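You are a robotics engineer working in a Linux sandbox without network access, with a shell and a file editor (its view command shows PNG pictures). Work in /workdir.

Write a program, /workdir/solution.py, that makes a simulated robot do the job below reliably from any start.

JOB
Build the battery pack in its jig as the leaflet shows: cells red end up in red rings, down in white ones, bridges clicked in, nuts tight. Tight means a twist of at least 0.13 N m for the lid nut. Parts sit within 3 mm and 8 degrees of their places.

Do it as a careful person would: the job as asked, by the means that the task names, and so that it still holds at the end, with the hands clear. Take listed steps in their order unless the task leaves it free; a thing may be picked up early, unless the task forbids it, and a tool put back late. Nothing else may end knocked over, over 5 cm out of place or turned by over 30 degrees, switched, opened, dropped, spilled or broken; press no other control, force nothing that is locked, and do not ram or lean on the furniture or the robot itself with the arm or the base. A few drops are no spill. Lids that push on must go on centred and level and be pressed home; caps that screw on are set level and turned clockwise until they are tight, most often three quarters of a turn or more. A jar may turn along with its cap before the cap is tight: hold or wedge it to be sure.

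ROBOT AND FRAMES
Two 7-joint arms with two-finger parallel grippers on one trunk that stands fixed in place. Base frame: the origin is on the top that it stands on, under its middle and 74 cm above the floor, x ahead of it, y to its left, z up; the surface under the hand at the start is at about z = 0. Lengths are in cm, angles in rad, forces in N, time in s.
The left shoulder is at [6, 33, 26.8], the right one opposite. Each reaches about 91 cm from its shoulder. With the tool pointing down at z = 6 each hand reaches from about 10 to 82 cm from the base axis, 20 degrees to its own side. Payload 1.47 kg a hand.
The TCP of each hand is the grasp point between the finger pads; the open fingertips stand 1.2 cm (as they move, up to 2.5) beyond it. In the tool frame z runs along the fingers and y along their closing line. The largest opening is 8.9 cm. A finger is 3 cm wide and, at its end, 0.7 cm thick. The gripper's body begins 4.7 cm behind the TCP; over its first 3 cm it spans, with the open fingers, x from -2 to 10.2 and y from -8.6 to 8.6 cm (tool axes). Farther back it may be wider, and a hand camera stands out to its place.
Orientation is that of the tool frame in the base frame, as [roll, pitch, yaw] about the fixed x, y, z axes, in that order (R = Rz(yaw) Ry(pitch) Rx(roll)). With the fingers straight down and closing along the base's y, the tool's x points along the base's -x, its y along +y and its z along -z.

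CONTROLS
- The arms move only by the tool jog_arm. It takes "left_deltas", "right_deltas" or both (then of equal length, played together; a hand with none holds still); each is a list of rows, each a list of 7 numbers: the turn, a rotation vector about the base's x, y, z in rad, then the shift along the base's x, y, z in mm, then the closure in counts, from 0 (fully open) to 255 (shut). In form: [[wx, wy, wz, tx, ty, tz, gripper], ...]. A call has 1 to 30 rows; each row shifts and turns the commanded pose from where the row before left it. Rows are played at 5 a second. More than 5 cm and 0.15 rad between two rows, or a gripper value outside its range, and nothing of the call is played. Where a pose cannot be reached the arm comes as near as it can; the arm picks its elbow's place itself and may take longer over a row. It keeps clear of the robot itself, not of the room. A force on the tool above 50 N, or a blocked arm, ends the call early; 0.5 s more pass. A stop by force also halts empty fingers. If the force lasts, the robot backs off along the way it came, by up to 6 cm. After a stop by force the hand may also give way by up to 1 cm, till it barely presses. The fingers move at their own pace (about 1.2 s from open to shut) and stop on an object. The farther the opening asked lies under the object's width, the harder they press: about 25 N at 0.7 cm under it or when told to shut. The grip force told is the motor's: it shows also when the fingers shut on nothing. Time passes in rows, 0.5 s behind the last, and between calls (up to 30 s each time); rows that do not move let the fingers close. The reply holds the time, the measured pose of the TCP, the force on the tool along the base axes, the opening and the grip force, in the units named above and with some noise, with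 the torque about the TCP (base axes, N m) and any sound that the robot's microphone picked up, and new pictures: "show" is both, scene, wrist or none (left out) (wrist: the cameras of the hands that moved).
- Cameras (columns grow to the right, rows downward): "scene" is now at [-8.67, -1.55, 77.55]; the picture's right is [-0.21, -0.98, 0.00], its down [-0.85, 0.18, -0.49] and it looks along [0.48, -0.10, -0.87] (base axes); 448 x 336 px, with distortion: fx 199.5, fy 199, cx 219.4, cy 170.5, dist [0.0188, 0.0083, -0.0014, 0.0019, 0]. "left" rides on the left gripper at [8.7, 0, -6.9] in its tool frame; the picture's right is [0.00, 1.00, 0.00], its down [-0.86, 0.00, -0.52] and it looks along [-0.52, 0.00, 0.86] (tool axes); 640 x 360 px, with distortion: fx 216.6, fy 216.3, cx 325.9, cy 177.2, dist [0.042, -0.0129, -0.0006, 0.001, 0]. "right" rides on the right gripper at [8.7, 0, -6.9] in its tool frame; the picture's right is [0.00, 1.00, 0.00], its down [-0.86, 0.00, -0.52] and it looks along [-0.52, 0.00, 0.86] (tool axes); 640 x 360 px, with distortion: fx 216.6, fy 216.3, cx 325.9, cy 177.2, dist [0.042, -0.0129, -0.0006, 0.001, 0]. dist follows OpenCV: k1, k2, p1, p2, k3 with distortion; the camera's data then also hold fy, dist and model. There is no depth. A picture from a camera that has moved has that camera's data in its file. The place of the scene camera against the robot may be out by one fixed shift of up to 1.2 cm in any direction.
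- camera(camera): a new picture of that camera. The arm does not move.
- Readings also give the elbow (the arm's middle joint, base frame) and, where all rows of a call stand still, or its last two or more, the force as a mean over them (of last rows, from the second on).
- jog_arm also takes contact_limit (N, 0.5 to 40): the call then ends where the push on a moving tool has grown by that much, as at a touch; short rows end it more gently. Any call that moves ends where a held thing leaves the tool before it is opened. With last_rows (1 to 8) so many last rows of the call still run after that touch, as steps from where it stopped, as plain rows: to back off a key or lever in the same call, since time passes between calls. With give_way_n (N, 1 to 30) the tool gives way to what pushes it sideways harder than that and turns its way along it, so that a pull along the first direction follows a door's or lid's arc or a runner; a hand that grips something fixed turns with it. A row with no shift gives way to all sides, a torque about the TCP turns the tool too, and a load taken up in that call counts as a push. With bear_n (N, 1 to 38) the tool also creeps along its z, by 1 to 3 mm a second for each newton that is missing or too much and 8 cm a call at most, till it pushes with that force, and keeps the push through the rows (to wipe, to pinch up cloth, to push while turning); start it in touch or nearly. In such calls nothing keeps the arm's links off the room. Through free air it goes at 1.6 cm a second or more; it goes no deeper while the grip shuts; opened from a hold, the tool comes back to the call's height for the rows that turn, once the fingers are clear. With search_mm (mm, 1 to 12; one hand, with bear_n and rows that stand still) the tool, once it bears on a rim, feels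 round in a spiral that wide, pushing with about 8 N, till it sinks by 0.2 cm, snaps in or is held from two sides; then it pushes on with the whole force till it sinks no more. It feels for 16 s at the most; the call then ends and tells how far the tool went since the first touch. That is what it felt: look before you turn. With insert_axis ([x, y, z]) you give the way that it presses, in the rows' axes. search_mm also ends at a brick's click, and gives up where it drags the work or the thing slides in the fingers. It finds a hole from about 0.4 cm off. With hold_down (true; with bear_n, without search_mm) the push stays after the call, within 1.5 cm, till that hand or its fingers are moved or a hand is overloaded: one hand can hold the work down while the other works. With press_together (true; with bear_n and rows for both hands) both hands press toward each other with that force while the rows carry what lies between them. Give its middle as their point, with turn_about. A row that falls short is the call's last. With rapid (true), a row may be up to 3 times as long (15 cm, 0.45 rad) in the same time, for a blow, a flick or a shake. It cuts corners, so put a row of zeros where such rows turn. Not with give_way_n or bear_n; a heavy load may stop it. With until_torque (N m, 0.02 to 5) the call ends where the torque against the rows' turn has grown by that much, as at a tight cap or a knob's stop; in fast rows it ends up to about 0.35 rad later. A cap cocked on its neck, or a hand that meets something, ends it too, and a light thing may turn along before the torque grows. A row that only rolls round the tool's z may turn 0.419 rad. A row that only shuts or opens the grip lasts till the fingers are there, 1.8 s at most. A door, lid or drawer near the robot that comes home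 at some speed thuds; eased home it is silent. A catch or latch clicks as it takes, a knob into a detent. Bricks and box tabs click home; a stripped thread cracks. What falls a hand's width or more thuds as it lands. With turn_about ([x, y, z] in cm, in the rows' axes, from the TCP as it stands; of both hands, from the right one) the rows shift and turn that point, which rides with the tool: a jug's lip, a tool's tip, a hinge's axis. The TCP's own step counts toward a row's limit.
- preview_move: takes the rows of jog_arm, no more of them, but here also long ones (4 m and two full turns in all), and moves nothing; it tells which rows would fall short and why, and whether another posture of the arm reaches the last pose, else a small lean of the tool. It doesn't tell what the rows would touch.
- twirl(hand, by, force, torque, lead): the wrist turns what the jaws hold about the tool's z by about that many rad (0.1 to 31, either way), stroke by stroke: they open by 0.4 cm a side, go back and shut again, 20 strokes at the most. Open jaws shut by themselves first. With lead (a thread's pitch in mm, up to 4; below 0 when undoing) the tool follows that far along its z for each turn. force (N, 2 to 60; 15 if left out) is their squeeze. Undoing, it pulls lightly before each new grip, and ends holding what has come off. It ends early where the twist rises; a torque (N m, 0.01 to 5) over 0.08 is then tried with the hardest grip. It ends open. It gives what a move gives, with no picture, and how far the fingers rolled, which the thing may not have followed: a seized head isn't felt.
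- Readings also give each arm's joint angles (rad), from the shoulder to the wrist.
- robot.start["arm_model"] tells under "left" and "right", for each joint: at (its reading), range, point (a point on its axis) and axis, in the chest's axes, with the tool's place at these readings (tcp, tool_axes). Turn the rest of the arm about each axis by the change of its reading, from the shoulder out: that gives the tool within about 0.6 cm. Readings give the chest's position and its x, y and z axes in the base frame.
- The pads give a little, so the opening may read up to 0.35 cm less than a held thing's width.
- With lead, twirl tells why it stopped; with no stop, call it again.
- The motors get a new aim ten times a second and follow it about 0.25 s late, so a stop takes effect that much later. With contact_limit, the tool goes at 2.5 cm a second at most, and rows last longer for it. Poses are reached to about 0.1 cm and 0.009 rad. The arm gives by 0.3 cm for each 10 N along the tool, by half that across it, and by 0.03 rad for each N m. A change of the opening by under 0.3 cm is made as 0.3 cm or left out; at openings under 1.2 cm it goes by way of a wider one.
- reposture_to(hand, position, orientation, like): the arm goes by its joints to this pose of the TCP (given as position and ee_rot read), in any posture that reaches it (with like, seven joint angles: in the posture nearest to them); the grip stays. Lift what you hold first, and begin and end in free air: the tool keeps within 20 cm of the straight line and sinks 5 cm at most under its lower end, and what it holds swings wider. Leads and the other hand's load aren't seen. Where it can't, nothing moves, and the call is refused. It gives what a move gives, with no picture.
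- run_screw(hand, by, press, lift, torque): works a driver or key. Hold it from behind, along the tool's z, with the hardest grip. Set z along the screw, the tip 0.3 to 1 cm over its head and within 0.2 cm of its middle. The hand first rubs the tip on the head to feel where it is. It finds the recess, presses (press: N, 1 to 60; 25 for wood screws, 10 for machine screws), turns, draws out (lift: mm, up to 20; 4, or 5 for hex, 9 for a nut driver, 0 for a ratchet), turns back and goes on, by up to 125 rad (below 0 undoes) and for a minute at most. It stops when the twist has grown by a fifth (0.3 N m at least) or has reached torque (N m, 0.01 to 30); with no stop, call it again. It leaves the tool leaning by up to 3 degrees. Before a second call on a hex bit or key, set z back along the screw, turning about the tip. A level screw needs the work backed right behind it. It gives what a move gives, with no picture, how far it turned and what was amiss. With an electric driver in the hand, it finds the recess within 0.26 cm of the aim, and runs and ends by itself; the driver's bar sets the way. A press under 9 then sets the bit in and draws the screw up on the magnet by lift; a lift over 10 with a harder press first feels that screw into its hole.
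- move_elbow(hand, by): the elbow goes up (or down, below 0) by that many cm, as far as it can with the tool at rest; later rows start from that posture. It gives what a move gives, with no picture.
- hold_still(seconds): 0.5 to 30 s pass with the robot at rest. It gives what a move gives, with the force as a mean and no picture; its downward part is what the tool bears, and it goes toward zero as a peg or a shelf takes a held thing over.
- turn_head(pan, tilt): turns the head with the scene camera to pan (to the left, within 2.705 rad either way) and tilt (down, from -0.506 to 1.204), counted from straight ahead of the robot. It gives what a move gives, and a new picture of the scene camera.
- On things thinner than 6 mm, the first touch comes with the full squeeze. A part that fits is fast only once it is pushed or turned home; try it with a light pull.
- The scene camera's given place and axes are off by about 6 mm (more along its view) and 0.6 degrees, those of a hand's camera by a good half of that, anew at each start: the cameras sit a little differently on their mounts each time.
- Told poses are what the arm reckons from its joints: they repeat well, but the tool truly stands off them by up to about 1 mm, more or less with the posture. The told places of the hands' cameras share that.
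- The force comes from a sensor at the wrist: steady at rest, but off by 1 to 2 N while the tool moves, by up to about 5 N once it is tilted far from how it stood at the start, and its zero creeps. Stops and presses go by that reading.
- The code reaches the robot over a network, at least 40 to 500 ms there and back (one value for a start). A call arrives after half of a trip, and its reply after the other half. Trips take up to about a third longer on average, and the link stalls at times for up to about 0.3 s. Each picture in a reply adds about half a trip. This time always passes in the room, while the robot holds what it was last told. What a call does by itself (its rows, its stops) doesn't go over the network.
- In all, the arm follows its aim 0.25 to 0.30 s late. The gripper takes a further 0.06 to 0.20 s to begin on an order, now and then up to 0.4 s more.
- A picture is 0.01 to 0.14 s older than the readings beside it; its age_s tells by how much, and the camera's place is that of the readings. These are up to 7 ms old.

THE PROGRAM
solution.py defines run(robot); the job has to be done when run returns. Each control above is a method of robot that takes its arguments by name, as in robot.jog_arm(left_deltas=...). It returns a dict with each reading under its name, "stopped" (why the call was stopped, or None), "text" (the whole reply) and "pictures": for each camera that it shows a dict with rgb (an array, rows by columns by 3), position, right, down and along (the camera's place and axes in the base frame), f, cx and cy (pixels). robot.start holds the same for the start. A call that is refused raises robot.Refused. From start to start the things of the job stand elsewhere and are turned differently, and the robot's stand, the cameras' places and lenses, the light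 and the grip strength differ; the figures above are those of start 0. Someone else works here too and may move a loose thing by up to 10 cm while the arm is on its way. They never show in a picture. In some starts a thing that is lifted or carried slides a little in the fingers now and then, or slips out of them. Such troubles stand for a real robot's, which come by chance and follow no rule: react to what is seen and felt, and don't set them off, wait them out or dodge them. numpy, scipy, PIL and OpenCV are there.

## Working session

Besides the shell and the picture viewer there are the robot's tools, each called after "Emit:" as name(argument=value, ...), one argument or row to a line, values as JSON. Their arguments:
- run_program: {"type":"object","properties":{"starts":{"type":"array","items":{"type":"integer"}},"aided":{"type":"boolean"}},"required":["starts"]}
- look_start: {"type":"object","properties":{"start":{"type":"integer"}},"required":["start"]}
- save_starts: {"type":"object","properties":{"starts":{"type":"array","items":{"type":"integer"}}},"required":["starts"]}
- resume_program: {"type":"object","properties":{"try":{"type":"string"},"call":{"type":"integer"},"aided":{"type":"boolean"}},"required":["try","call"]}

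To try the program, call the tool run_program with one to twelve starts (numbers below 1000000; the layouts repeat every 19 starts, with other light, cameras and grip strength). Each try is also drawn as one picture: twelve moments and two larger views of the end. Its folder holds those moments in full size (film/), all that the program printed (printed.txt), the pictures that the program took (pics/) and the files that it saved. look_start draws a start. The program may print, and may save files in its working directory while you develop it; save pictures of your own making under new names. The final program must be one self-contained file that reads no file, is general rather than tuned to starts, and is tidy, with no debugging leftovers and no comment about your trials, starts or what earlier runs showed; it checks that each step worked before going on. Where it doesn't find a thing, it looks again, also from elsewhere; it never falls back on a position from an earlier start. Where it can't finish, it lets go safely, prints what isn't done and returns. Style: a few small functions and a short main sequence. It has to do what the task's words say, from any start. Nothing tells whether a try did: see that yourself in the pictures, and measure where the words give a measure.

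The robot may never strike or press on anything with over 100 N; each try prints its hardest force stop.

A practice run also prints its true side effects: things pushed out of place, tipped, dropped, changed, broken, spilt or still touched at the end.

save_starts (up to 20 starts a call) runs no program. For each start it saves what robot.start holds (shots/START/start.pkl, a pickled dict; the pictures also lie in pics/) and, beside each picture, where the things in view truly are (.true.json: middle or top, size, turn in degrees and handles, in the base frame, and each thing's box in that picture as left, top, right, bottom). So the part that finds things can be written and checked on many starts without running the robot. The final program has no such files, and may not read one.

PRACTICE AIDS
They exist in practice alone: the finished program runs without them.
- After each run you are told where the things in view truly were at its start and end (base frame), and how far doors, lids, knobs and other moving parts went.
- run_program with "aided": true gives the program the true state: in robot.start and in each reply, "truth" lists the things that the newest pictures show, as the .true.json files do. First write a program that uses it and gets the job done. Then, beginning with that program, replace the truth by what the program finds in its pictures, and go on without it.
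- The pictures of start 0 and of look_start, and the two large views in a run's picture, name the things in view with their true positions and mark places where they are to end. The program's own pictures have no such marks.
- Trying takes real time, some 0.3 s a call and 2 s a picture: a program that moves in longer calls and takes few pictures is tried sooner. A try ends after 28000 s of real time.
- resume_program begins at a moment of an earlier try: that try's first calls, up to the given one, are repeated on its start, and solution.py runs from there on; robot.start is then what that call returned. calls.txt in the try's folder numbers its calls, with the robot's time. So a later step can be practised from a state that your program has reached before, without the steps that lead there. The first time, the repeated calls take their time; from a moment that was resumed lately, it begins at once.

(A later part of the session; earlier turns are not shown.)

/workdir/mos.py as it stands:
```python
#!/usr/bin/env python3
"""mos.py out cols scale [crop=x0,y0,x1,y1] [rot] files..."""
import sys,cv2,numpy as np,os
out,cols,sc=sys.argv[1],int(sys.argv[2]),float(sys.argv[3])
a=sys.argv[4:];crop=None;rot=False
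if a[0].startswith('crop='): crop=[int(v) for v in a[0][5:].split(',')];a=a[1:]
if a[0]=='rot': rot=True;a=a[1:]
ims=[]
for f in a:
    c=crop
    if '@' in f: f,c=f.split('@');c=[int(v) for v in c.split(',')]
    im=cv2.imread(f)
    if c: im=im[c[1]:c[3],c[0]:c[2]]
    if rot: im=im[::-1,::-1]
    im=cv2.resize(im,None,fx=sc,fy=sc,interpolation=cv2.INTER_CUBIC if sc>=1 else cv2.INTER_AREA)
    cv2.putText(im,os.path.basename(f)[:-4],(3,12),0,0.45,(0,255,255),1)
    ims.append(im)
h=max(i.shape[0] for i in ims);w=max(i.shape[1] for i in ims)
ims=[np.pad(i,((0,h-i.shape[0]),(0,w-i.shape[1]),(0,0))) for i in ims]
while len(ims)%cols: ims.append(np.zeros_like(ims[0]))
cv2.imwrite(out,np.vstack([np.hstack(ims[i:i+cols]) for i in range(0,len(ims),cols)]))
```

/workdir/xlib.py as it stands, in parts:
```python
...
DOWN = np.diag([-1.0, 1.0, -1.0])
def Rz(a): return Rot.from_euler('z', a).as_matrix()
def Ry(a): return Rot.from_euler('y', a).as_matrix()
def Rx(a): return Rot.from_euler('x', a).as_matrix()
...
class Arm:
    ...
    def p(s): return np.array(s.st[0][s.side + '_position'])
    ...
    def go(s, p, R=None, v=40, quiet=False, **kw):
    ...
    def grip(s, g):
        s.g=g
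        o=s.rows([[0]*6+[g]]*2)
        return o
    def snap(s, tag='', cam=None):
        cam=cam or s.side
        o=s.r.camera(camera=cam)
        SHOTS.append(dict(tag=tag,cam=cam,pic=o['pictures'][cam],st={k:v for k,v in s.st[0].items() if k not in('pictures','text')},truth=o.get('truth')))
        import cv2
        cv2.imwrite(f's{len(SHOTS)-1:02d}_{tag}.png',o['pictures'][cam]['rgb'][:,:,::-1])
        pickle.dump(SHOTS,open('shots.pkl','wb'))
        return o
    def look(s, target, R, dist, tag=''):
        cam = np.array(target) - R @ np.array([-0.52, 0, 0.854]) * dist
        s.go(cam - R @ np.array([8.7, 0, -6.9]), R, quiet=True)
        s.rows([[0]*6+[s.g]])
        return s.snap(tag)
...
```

View /workdir/v/a.png

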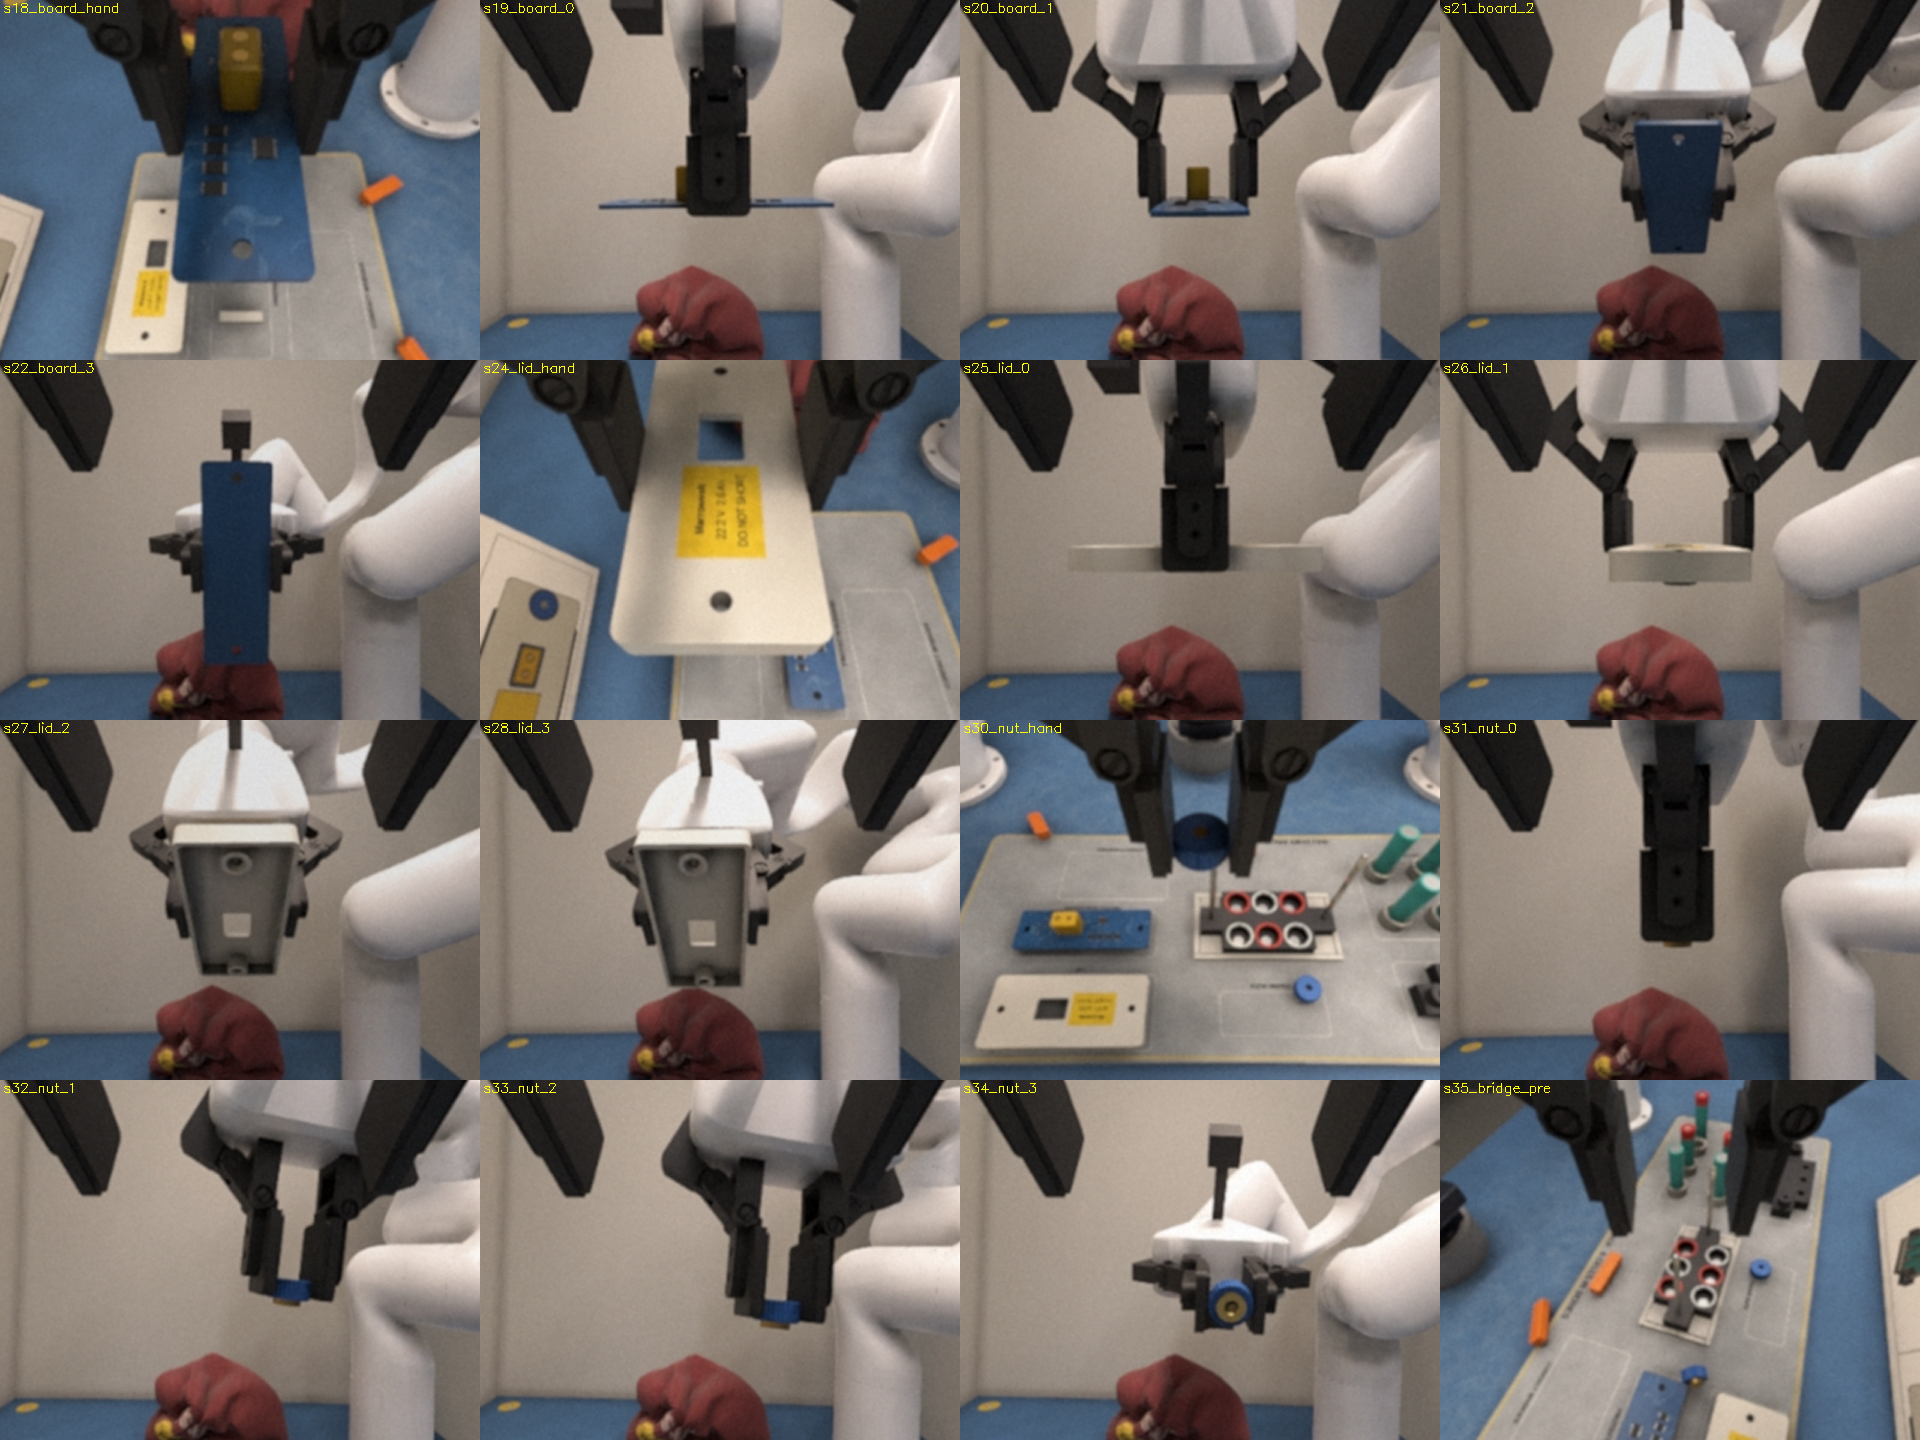

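View /workdir/v/b.png

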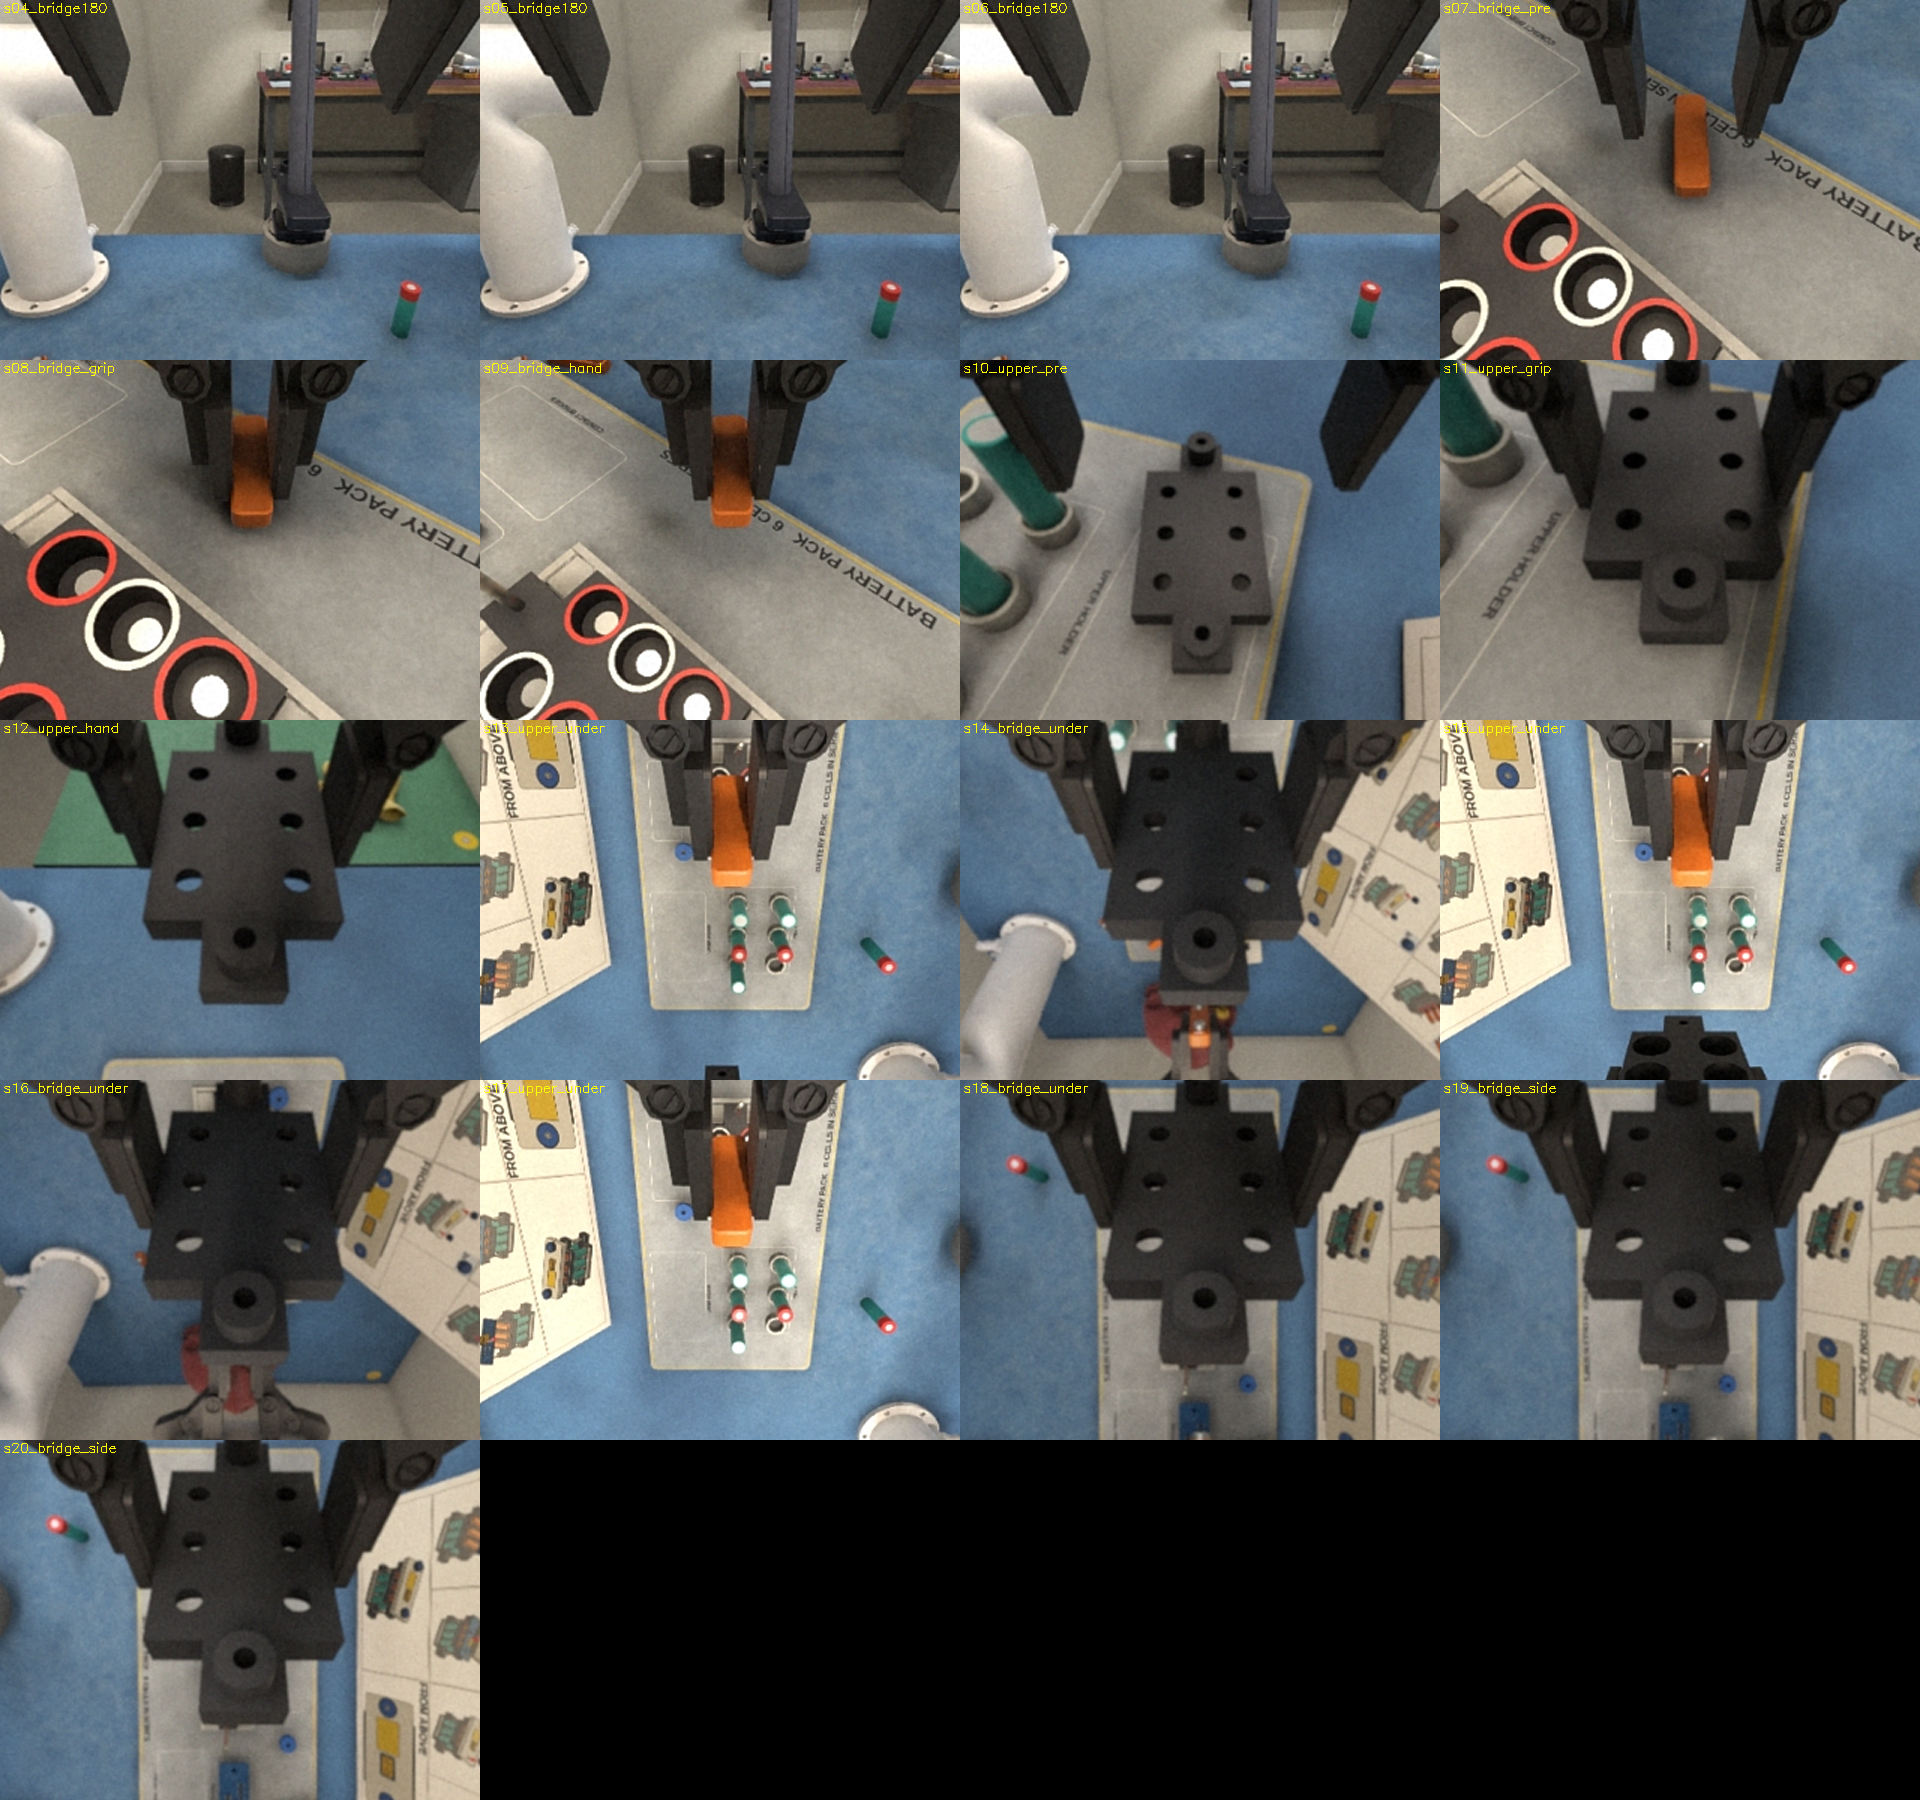

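```bash
cd /workdir
cat > t2.py <<'E'
import pickle,numpy as np,cv2
def top(pic,x0,x1,y0,y1,s,z=0):
    X,Y=np.meshgrid(np.arange(x1,x0,-1/s),np.arange(y1,y0,-1/s),indexing='ij')
    P=np.stack([X,Y,X*0+z],-1)-pic['position']; c=P@np.array([pic['right'],pic['down'],pic['along']]).T
    x,y=c[...,0]/c[...,2],c[...,1]/c[...,2]; r=x*x+y*y; k=pic['dist']; d=1+k[0]*r+k[1]*r*r
    u=pic['f']*(x*d+2*k[2]*x*y+k[3]*(r+2*x*x))+pic['cx']; v=pic['fy']*(y*d+k[2]*(r+2*y*y)+2*k[3]*x*y)+pic['cy']
    u[(c[...,2]<0)|(r>4)]=-1
    return cv2.remap(pic['rgb'][:,:,::-1],u.astype('f4'),v.astype('f4'),cv2.INTER_CUBIC)
if __name__=='__main__':
    o=[]
    for s in (0,1,5,9):
        im=top(pickle.load(open(f'shots/{s}/start.pkl','rb'))['pictures']['scene'],-20,80,-90,70,4).copy()
        for y in range(-90,70,10): cv2.line(im,((70-y)*4,0),((70-y)*4,8),(0,255,255)); cv2.putText(im,str(y),((70-y)*4-8,20),0,.35,(0,255,255))
        for x in range(-20,80,10): cv2.line(im,(0,(80-x)*4),(8,(80-x)*4),(0,255,255)); cv2.putText(im,str(x),(10,(80-x)*4+3),0,.35,(0,255,255))
        o.append(im)
    cv2.imwrite('v/a.png',np.vstack([np.hstack(o[:2]),np.hstack(o[2:])]))
E
python3 t2.py
```

```text
(no output)
```

View /workdir/v/a.png

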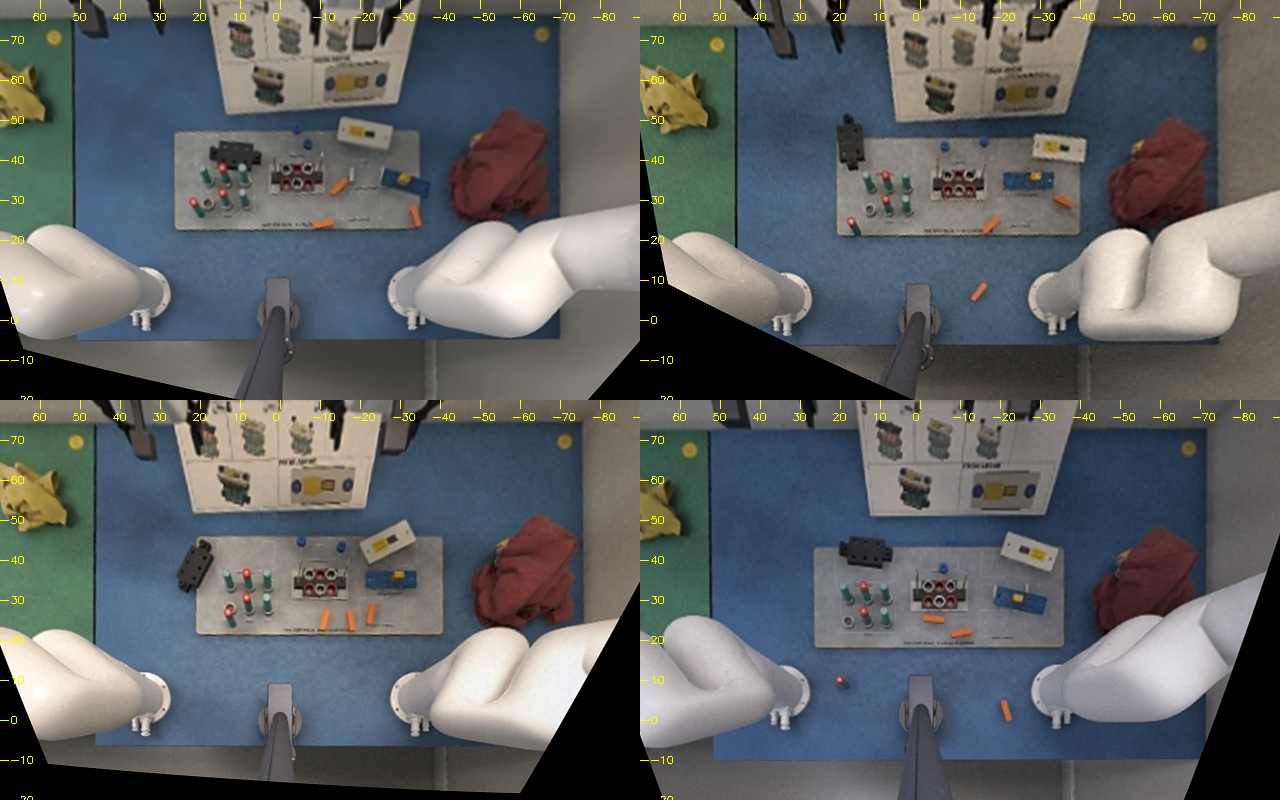

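```bash
cd /workdir
cat > solution.py <<'E'
import sys; sys.path.insert(0,'/workdir')
from xlib import *
import re
np.set_printoptions(precision=2)
def run(robot):
    st = [robot.start]
    L, R = Arm(robot, 'left', st), Arm(robot, 'right', st)
    L.go([35,40,30],quiet=True)
    R.g=150
    def home(yaw):
        R.go([R.p[0]+3,R.p[1],20],quiet=True)
        try: st[0]=robot.reposture_to(hand='right',position=[32,-15,20],orientation=[float(v) for v in Rot.from_matrix(Rz(yaw)@DOWN).as_euler('xyz')],like=[.6,-.4,0,2.5,0,1.1,-2.5-yaw])
        except robot.Refused as e: print('home refused',e)
    for yaw in (-1.57,-3.14,-4.7):
        home(yaw); print('home',yaw,R.q)
        for t in ([24,-33],[20.1,-42.2],[8.8,-13.7],[15.7,-19.3],[1.3,-20.4],[19.4,-30.2]):
            d=(np.array(t)-R.p[:2])*10; t0=time.time()
            o=robot.preview_move(right_deltas=[[0,0,0,d[0],d[1],-60,150],[0,0,0,0,0,-55,150],[0,0,0,0,0,-55,150]])
            print('  ',t,o['text'].replace('(1 is at the shoulder)','').replace('right hand would fall short','').replace('another posture of the arm reaches the last pose','OTHER'),round(time.time()-t0,1))
    for yaw,t in ((-1.57,[24,-33]),(-3.14,[19.4,-30.2]),(-1.57,[1.3,-20.4])):
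        home(yaw)
        R.go(t+[14],Rz(yaw)@DOWN); print('   ',R.q,R.st[0]['right_elbow'])
        R.go(t+[6],Rz(yaw)@DOWN); print('   ',R.q,R.st[0]['right_elbow'])
    for yaw,t in ((-1.57,[24,-33]),(-3.14,[19.4,-30.2]),(-1.57,[1.3,-20.4]),(0,[1.3,-20.4])):
        home(yaw); t0=time.time()
        try:
            st[0]=robot.reposture_to(hand='right',position=t+[10],orientation=[float(v) for v in Rot.from_matrix(Rz(yaw)@DOWN).as_euler('xyz')])
            print('rep',t,R.p,R.q,R.st[0]['right_elbow'],st[0]['clock'],time.time()-t0)
            R.go(t+[5],Rz(yaw)@DOWN); print('   ',R.q,R.st[0]['right_elbow']); R.snap('near')
        except robot.Refused as e: print('refused',t,e,time.time()-t0)
E
```

```text
(no output)
```

Emit:
run_program(
  starts=[17],
)

```text
start 17: the program ran to its end; ended at 85 s after 55 calls; force stops 0; side effects: none; picture: runs/006_start17/film.png
truly, at the start (base frame, cm): pack cell middle [14.4, 9.5, 3.3], turned 157.0 degrees; pack cell middle [27.3, 7.5, 4.1], turned -90.0 degrees; pack cell middle [27.3, 3.0, 4.1], turned -90.0 degrees; pack cell middle [32.8, 12.0, 4.1], turned -90.0 degrees; pack cell middle [32.8, 7.5, 4.1], turned -90.0 degrees; pack cell middle [32.8, 3.0, 4.1], turned -90.0 degrees; upper cell holder middle [40.6, 13.4, 2.1], turned 109.0 degrees; protection board middle [34.3, -26.5, 2.9], turned -90.0 degrees; pack lid middle [43.4, -32.5, 1.5], turned -80.0 degrees; contact bridge middle [24.9, -11.0, 1.5], turned -50.0 degrees; contact bridge middle [27.9, -32.3, 1.5], turned -45.0 degrees; contact bridge middle [19.4, -30.2, 0.7], turned -157.0 degrees; lid nut middle [39.6, -3.8, 1.5], turned 153.0 degrees; lid nut middle [41.4, -18.0, 1.5], turned 30.0 degrees; battery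 pack leaflet middle [60.5, -8.1, 13.3], turned -90.0 degrees; lower cell holder middle [33.5, -9.5, 6.1], turned -90.0 degrees
truly, at the end (base frame, cm): pack cell middle [14.4, 9.5, 3.3], turned 157.0 degrees; pack cell middle [27.3, 7.5, 4.1], turned -90.0 degrees; pack cell middle [27.3, 3.0, 4.1], turned -90.0 degrees; pack cell middle [32.8, 12.0, 4.1], turned -90.0 degrees; pack cell middle [32.8, 7.5, 4.1], turned -90.0 degrees; pack cell middle [32.8, 3.0, 4.1], turned -90.0 degrees; upper cell holder middle [40.6, 13.4, 2.1], turned 109.0 degrees; protection board middle [34.3, -26.5, 2.9], turned -90.0 degrees; pack lid middle [43.4, -32.5, 1.5], turned -80.0 degrees; contact bridge middle [24.9, -11.0, 1.5], turned -50.0 degrees; contact bridge middle [27.9, -32.3, 1.5], turned -45.0 degrees; contact bridge middle [19.4, -30.2, 0.7], turned -157.0 degrees; lid nut middle [39.6, -3.8, 1.5], turned 153.0 degrees; lid nut middle [41.4, -18.0, 1.5], turned 30.0 degrees; lower cell holder middle [33.5, -9.5, 6.1], turned -90.0 degrees; battery assembly jig middle [33.5, -9.5, 1.1], turned -90.0 degrees
 the robot's body; short by 12.2 cm and 0.0 rad; no clear posture reaches the last pose from here; it does with the tool turned by [-0.367, -0.367, 0.0] rad about the base axes) 1.1
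   [19.4, -30.2] : row 2, 3 (row 2: the arm would meet the robot's body; short by 3.8 cm and 0.0 rad; no clear posture reaches the last pose from here; it does with the tool turned by [0.0, 0.262, 0.0] rad about the base axes) 1.1
right go [ 24 -33  14] -> [ 24.02 -32.99  13.99] rerr [-0.  0. -0.] F [-0.2  0.   0.1] w 3.73 None 29.6
    [ 0.27 -1.17 -0.3   3.07 -0.29  1.23 -1.33] [-17.7, -41.21, 42.9]
right go [ 24 -33   6] -> [ 24.07 -32.99   6.05] rerr [-0.  0. -0.] F [ 0.  -0.2  0. ] w 3.73 None 31.3
    [ 0.63 -1.19 -1.04  3.16 -1.05  1.19 -0.93] [-12.59, -52.11, 40.09]
right go [ 19.4 -30.2  14. ] -> [ 19.38 -30.25  13.88] rerr [-0. -0.  0.] F [ 0.1  0.1 -0.1] w 3.73 None 38.0
    [ 0.35 -1.5  -0.18  3.16 -0.17  1.48  0.36] [-20.69, -43.9, 34.1]
right go [ 19.4 -30.2   6. ] -> [ 19.57 -30.18  10.17] rerr [-0.   -0.    0.01] F [-0.5  0.  -0.2] w 3.73 None 39.8
    [ 1.03 -2.02 -1.01  3.16 -1.    2.    1.05] [-4.38, -58.99, 16.71]
right go [  1.3 -20.4  14. ] -> [  1.34 -20.39  13.93] rerr [0.   0.01 0.  ] F [-0.1  0.1  0. ] w 3.73 None 47.6
    [ 1.47 -1.6   0.48  3.14  0.47  1.61 -0.1 ] [0.6, -61.97, 30.52]
right go [  1.3 -20.4   6. ] -> [  1.31 -20.38  13.95] rerr [0. 0. 0.] F [-0.1  0.  -0.1] w 3.73 None 48.7
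    [ 1.47 -1.6   0.48  3.14  0.47  1.61 -0.1 ] [0.6, -61.99, 30.59]
rep [24, -33] [ 24.   -32.93   9.97] [ 0.78 -1.49 -0.98  3.09 -0.98  1.51 -0.83] [-11.61, -56.41, 32.01] 54.8 2.7647693157196045
right go [ 24 -33   5] -> [ 23.97 -33.1    5.03] rerr [ 0.01 -0.01 -0.  ] F [-0.2 -0.2  0. ] w 3.73 None 56.0
    [ 0.75 -1.35 -1.25  3.14 -1.24  1.36 -0.83] [-11.18, -55.92, 34.91]
rep [19.4, -30.2] [ 19.4  -30.19  10.04] [ 1.48 -0.8  -0.81  2.93  2.45 -0.95 -1.85] [8.1, -51.69, 49.92] 64.7 4.215788125991821
right go [ 19.4 -30.2   5. ] -> [ 19.36 -30.26   4.98] rerr [-0. -0.  0.] F [-0.2 -0.1  0.1] w 3.73 None 66.0
    [ 1.56 -0.59 -0.97  2.99  2.33 -0.69 -1.78] [10.2, -46.99, 52.69]
rep [1.3, -20.4] [  1.34 -20.41   9.98] [ 3.05 -0.69 -0.73  2.92  2.55 -0.87 -1.86] [22.01, -30.91, 51.8] 77.0 4.827418088912964
right go [  1.3 -20.4   5. ] -> [  1.29 -20.38   5.03] rerr [-0.01  0.01 -0.  ] F [-0.2  0.1 -0.1] w 3.73 None 78.3
    [ 3.02 -0.41 -0.79  2.95  2.57 -0.57 -1.94] [14.71, -30.29, 55.1]
refused [1.3, -20.4] it found no way there; nothing moved 0.8641164302825928
```

```bash
cd /workdir; cut -c1-200 runs/006_start17/printed.txt | head -24
```

```text
home -1.57 [ 0.6  -0.5   0.    2.59  0.    1.05 -0.97]
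   [24, -33] every row is in reach 1.8
   [20.1, -42.2] : row 3 (row 3: joint 2, 4 at its end ; short by 2.2 cm and 0.0 rad; OTHER) 1.3
   [8.8, -13.7] every row is in reach 1.0
   [15.7, -19.3] : row 3 (row 3: joint 2, 4 at its end ; short by 2.4 cm and 0.0 rad; OTHER) 1.0
   [1.3, -20.4] : row 2, 3 (row 2: joint 2, 4 at its end ; short by 2.0 cm and 0.0 rad; OTHER) 1.1
   [19.4, -30.2] : row 2, 3 (row 2: the arm would meet the robot's body; short by 3.8 cm and 0.0 rad; no clear posture reaches the last pose from here; it does with the tool turned by [0.0, 0.524, 0.0
home -3.14 [ 0.58 -0.5   0.02  2.6   0.01  1.05  0.59]
   [24, -33] every row is in reach 1.8
   [20.1, -42.2] : row 3 (row 3: the arm would meet the robot's body; short by 2.3 cm and 0.0 rad; OTHER) 1.6
   [8.8, -13.7] every row is in reach 1.1
   [15.7, -19.3] : row 3 (row 3: the arm would meet the robot's body; short by 2.3 cm and 0.0 rad; OTHER) 1.0
   [1.3, -20.4] : row 1, 2, 3 (row 1: the arm would meet the robot's body; short by 6.2 cm and 0.0 rad; no clear posture reaches the last pose from here; it does with the tool turned by [-0.192, -0.19
   [19.4, -30.2] : row 2, 3 (row 2: joint 2, 4 at its end ; short by 1.8 cm and 0.0 rad; OTHER) 1.1
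home -4.7 [ 0.57 -0.5   0.04  2.6   0.02  1.05  2.15]
   [24, -33] every row is in reach 1.6
   [20.1, -42.2] : row 3 (row 3: the arm would meet the robot's body; short by 2.3 cm and 0.0 rad; OTHER) 1.3
   [8.8, -13.7] : row 3 (row 3: the arm would meet the robot's body; short by 4.6 cm and 0.0 rad; OTHER) 1.1
   [15.7, -19.3] : row 2, 3 (row 2: joint 4, 7 at its end ; short by 0.9 cm and 0.0 rad; OTHER) 1.0
   [1.3, -20.4] : row 1, 2, 3 (row 1: the arm would meet the robot's body; short by 12.2 cm and 0.0 rad; no clear posture reaches the last pose from here; it does with the tool turned by [-0.367, -0.3
   [19.4, -30.2] : row 2, 3 (row 2: the arm would meet the robot's body; short by 3.8 cm and 0.0 rad; no clear posture reaches the last pose from here; it does with the tool turned by [0.0, 0.262, 0.0
right go [ 24 -33  14] -> [ 24.02 -32.99  13.99] rerr [-0.  0. -0.] F [-0.2  0.   0.1] w 3.73 None 29.6
    [ 0.27 -1.17 -0.3   3.07 -0.29  1.23 -1.33] [-17.7, -41.21, 42.9]
right go [ 24 -33   6] -> [ 24.07 -32.99   6.05] rerr [-0.  0. -0.] F [ 0.  -0.2  0. ] w 3.73 None 31.3
```

```bash
cd /workdir
cat > t3.py <<'E'
import pickle,json,numpy as np,cv2
from kin import Rz
np.set_printoptions(precision=2,suppress=True,linewidth=200)
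def proj(pic,P):
    c=(np.array(P)-pic['position'])@np.array([pic['right'],pic['down'],pic['along']]).T
    x,y=c[0]/c[2],c[1]/c[2]; r=x*x+y*y; k=pic['dist']; d=1+k[0]*r+k[1]*r*r
    return pic['f']*x*d+pic['cx'],pic['fy']*y*d+pic['cy']
D={}
for s in range(19):
    st=pickle.load(open(f'shots/{s}/start.pkl','rb'))
    L=[t for t in json.load(open(f'shots/{s}/pics/000_scene.true.json'))['things'] if t['name'].startswith('lower')][0]['centre']
    for c in('left','right'):
        pic=st['pictures'][c]; im=cv2.blur(pic['rgb'].astype('f4'),(3,3))
        def col(P):
            u,v=proj(pic,P)
            if 3<u<636 and 3<v<200: return im[int(round(v)),int(round(u))]
        g=[col([L[0]+x,L[1]+y,.8]) for x in np.arange(-11,12,2) for y in np.arange(-29,30,2)]; g=np.median([a for a in g if a is not None],0)
        if s<8: print(s,c,g,end='; ')
        def add(n,P):
            a=col(P)
            if a is not None: D.setdefault(n,[]).append(a/g)
        add('mat',[L[0]+15,L[1]+26,0]);add('mat',[L[0]+15,L[1]-33,0]);add('mat',[L[0]+5,L[1]+38,0]);add('mat',[L[0]+14,L[1],0]);add('green',[L[0]+5,L[1]+65,0]);add('bag',[L[0]+5,L[1]-48,7])
        for t in json.load(open(f'shots/{s}/pics/000_{c}.true.json'))['things']:
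            p=np.array(t['centre']);R=Rz(np.radians(t['yaw']));n=t['name']
            if n=='pack cell': add('teal',p+[0,0,.3])
            if t['tilt']!=0: continue
            if n=='contact bridge': add('orange',p+[0,0,.5])
            if n=='lid nut': add('nut',p+[0,.6,.5]);add('nut',p+[0,-.6,.5])
            if n=='pack lid': add('lid',p+R@[3.5,0,.7]);add('label',p+R@[-2,0,.7])
            if n=='protection board': add('board',p+R@[3.8,0,-.9]);add('board',p+R@[-3.8,0,-.9]);add('conn',p+R@[1.2,0,.6])
            if n=='upper cell holder': add('dark',p+R@[1.2,0,.2]);add('dark',p+R@[-1.2,0,.2])
print()
for n,a in D.items():
    a=np.array(a)+.03; f=np.c_[np.log(a[:,0]/a[:,1]),np.log(a[:,2]/a[:,1]),np.log(a.mean(1))]
    print(n.ljust(7),len(a),np.median(a-.03,0),'feat p10',np.percentile(f,10,0),'p50',np.median(f,0),'p90',np.percentile(f,90,0))
E
python3 t3.py
```

```text
0 left [140.33 135.56 130.11]; 0 right [139.11 134.67 130.22]; 1 left [131.33 132.11 130.33]; 1 right [140.67 137.67 134.22]; 2 left [138.28 142.72 139.61]; 2 right [148.17 147.39 143.  ]; 3 left [150.67 149.   143.67]; 3 right [144.17 141.39 134.83]; 4 left [145.5  137.39 130.94]; 4 right [138.78 129.56 119.33]; 5 left [133.78 132.   122.67]; 5 right [146.22 138.22 123.94]; 6 left [104.67 107.17 109.83]; 6 right [136.11 135.28 137.06]; 7 left [141.11 127.   114.61]; 7 right [148.22 141.78 136.5 ]; 
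mat     131 [0.5  0.7  0.94] feat p10 [-0.35  0.26 -0.55] p50 [-0.33  0.28 -0.3 ] p90 [-0.29  0.31 -0.09]
green   20 [0.67 0.96 0.84] feat p10 [-0.39 -0.17 -0.28] p50 [-0.38 -0.16 -0.16] p90 [-0.36 -0.15 -0.06]
teal    103 [0.37 0.66 0.64] feat p10 [-0.76 -0.05 -0.71] p50 [-0.55 -0.03 -0.48] p90 [0.36 0.01 0.5 ]
dark    68 [0.51 0.51 0.52] feat p10 [-0.    0.01 -0.75] p50 [ 0.02  0.03 -0.6 ] p90 [ 0.03  0.05 -0.52]
lid     25 [1.34 1.29 1.24] feat p10 [ 0.01 -0.07  0.19] p50 [ 0.03 -0.05  0.27] p90 [ 0.04 -0.02  0.38]
label   25 [1.25 1.06 0.29] feat p10 [ 0.15 -1.28 -0.2 ] p50 [ 0.17 -1.22 -0.1 ] p90 [ 0.19 -1.1  -0.01]
orange  23 [1.56 0.93 0.55] feat p10 [ 0.   -0.75 -0.33] p50 [ 0.5  -0.53  0.03] p90 [ 0.6  -0.    0.18]
nut     142 [0.41 0.64 1.01] feat p10 [-0.53  0.28 -0.71] p50 [-0.41  0.46 -0.33] p90 [-0.17  0.54 -0.15]
bag     14 [0.63 0.43 0.45] feat p10 [-0.35 -0.04 -0.77] p50 [ 0.27  0.01 -0.56] p90 [0.61 0.28 0.13]
board   37 [0.42 0.59 0.77] feat p10 [-0.5  -0.27 -0.64] p50 [-0.31  0.32 -0.47] p90 [ 0.07  0.38 -0.15]
conn    16 [1.35 1.09 0.42] feat p10 [ 0.18 -1.05 -0.18] p50 [ 0.21 -0.91 -0.01] p90 [ 0.24 -0.79  0.03]
```

```bash
cd /workdir; cat > solution.py <<'E'
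import sys; sys.path.insert(0,'/workdir')
from xlib import *
def tip(w): return 2.54-5.5+np.sqrt(5.5**2-(w/2-.85)**2)
def run(robot):
    st = [robot.start]
    L, R = Arm(robot, 'left', st), Arm(robot, 'right', st)
    def rep(A,p,Rm,like):
        st[0]=robot.reposture_to(hand=A.side,position=p,orientation=[float(v) for v in Rot.from_matrix(Rm).as_euler('xyz')],like=like); print(A.q)
    rep(L,[35,30,25],Rz(1.57)@DOWN,[.1,-.6,0,2.5,0,1.2,-1.4])
    rep(R,[22,-14,20],Rz(-1.57)@DOWN,[.8,-.6,0,2.6,0,1.1,-.7])
    b=np.array([20,-.5,.7])
    R.g=60
    R.go([20,-3,16]); R.look(b,DOWN,14,'b'); R.look(b,Ry(-.5)@DOWN,14,'b');R.look(b,Ry(.35)@DOWN,14,'b')
    R.look(b,Rz(-1.57)@DOWN,14,'b'); R.look(b,Rz(-1.57)@Ry(-.6)@DOWN,14,'b')
    R.go([20,-3,16]); R.go([20,-3,16],Rz(-3.1)@DOWN);  R.look(b,Rz(-3.1)@DOWN,14,'b')
    R.go([20,-3,20]); R.go([35,-22,25],Rz(-1.57)@DOWN); R.g=0
    # upper holder (42.1,15.4) yaw 127
    L.go([42.1,15.4,14],Rz(np.radians(127))@DOWN); L.go([42.1,15.4,1.2+tip(6.1)],v=15); L.grip(255); L.go([42.1,15.4,22])
    L.go([35,15,25],Rz(1.57)@DOWN); L.go([35,2,25],Rx(-1.3)@Rz(1.57)@DOWN)
    R.go([35,-22,25],Rz(-3.14)@DOWN); R.go([35,-22,25],Rz(-4.71)@DOWN)
    R.look([35,0,24.5],Rz(-4.71)@Ry(-.75)@DOWN,16,'u')
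    L.go([35,2,25],Rx(-1.0)@Rz(1.57+1.2)@DOWN); R.snap('u')
E
```

```text
(no output)
```

Emit:
run_program(
  starts=[18],
)

```text
start 18: the program ran to its end; ended at 60 s after 38 calls; force stops 0; side effects: pack upper is still touched; picture: runs/007_start18/film.png
truly, at the start (base frame, cm): pack cell middle [26.3, 30.3, 4.1], turned 65.0 degrees; pack cell middle [27.3, 17.5, 4.1], turned -90.0 degrees; pack cell middle [27.3, 13.0, 4.1], turned -90.0 degrees; pack cell middle [32.8, 22.0, 4.1], turned -90.0 degrees; pack cell middle [32.8, 17.5, 4.1], turned -90.0 degrees; pack cell middle [32.8, 13.0, 4.1], turned -90.0 degrees; upper cell holder middle [42.1, 15.4, 2.1], turned 127.0 degrees; protection board middle [34.3, -16.5, 2.9], turned -90.0 degrees; pack lid middle [41.5, -16.5, 1.5], turned -90.0 degrees; contact bridge middle [14.5, -14.0, 0.7], turned -29.0 degrees; contact bridge middle [20.0, -0.5, 0.7], turned -179.0 degrees; contact bridge middle [21.8, -23.9, 1.2], turned -68.0 degrees; lid nut middle [43.0, 2.7, 1.5], turned 86.0 degrees; lid nut middle [42.9, -5.3, 1.5], turned -56.0 degrees; battery pack leaflet middle [60.2, 3.8, 13.3], turned -91.0 degrees; lower cell holder middle [33.5, 0.5, 6.1], turned -90.0 degrees
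truly, at the end (base frame, cm): pack cell middle [26.3, 30.3, 4.1], turned 65.0 degrees; pack cell middle [27.3, 17.5, 4.1], turned -90.0 degrees; pack cell middle [27.3, 13.0, 4.1], turned -90.0 degrees; pack cell middle [32.8, 22.0, 4.1], turned -90.0 degrees; pack cell middle [32.8, 17.5, 4.1], turned -90.0 degrees; pack cell middle [32.8, 13.0, 4.1], turned -90.0 degrees; upper cell holder middle [35.0, 1.0, 24.3], turned 168.0 degrees; protection board middle [34.3, -16.5, 2.9], turned -90.0 degrees; pack lid middle [41.5, -16.5, 1.5], turned -90.0 degrees; contact bridge middle [14.5, -14.0, 0.7], turned -29.0 degrees; contact bridge middle [20.0, -0.5, 0.7], turned -179.0 degrees; contact bridge middle [21.8, -23.9, 1.2], turned -68.0 degrees; lid nut middle [43.0, 2.7, 1.5], turned 86.0 degrees; lid nut middle [42.9, -5.3, 1.5], turned -56.0 degrees; lower cell holder middle [33.5, 0.5, 6.1], turned -90.0 degrees; battery assembly jig middle [33.5, 0.5, 1.1], turned -90.0 degrees
[ 0.141 -0.644 -0.031  2.543 -0.019  1.244 -1.45 ]
[ 0.834 -0.799  0.033  2.775  0.026  1.164 -0.726]
right go [20 -3 16] -> [19.96 -2.98 15.97] rerr [0.004 0.    0.002] F [-0.1 -0.4  0.4] w 6.78 None 6.4
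right go [20 -3 16] -> [19.95 -3.02 16.04] rerr [-0.004  0.     0.   ] F [-0.5 -0.1  0.2] w 6.78 None 24.9
right go [20 -3 16] -> [20.06 -3.   15.99] rerr [-0.002 -0.002 -0.   ] F [-0.2 -0.1  0. ] w 6.78 None 28.1
right go [20 -3 20] -> [20.01 -3.09 20.02] rerr [-0.003  0.001  0.001] F [ 0.1 -0.3  0.1] w 6.78 None 32.3
right go [ 35 -22  25] -> [ 35.   -21.97  25.08] rerr [ 0.002  0.001 -0.001] F [ 0.  -0.3  0.3] w 6.78 None 35.4
left go [42.1 15.4 14. ] -> [42.13 15.32 13.99] rerr [-0.005 -0.002 -0.   ] F [-0.1  0.  -0.4] w 8.9 None 37.1
left go [42.1  15.4   3.28] -> [42.15 15.46  3.25] rerr [0.001 0.001 0.002] F [0.1 0.7 0. ] w 8.9 None 39.3
left go [42.1 15.4 22. ] -> [42.08 15.46 21.96] rerr [ 0.    -0.002 -0.   ] F [ 0.2  0.1 -0.7] w 6.08 None 42.9
left go [35 15 25] -> [35.02 15.04 24.98] rerr [ 0.005 -0.004  0.   ] F [ 0.1  0.3 -0.8] w 6.08 None 44.5
left go [35  2 25] -> [34.99  1.94 25.08] rerr [ 0.     0.004 -0.001] F [ 0.1  0.7 -0.7] w 6.08 None 47.2
right go [ 35 -22  25] -> [ 35.04 -21.95  24.96] rerr [ 0.006  0.003 -0.001] F [-0.3 -0.3  0.2] w 8.9 None 50.5
right go [ 35 -22  25] -> [ 35.04 -21.95  24.95] rerr [0.006 0.    0.001] F [-0.1 -0.2 -0.1] w 8.9 None 53.8
left go [35  2 25] -> [35.04  1.95 24.91] rerr [-0.004 -0.003 -0.003] F [ 0.   0.8 -0.3] w 6.08 None 59.4
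```

```bash
cd /workdir; rm v/*; P=runs/007_start18; python3 mos.py v/a.png 4 3 rot $P/s00_b.png@256,125,396,235 $P/s01_b.png@256,125,396,235 $P/s02_b.png@256,125,396,235 $P/s03_b.png@256,125,396,235 $P/s04_b.png@256,125,396,235 $P/s05_b.png@256,125,396,235; python3 -c "
import cv2,numpy as np
a=cv2.imread('v/a.png')
u=[cv2.resize((255*(cv2.imread(f'$P/s0{i}_u.png')[60:300,196:456]/255.)**.6).astype('u1')[::-1,::-1],(420,330)) for i in (6,7)]
a[330:,840:]=np.hstack(u); cv2.imwrite('v/a.png',a)"
```

```text
(no output)
```

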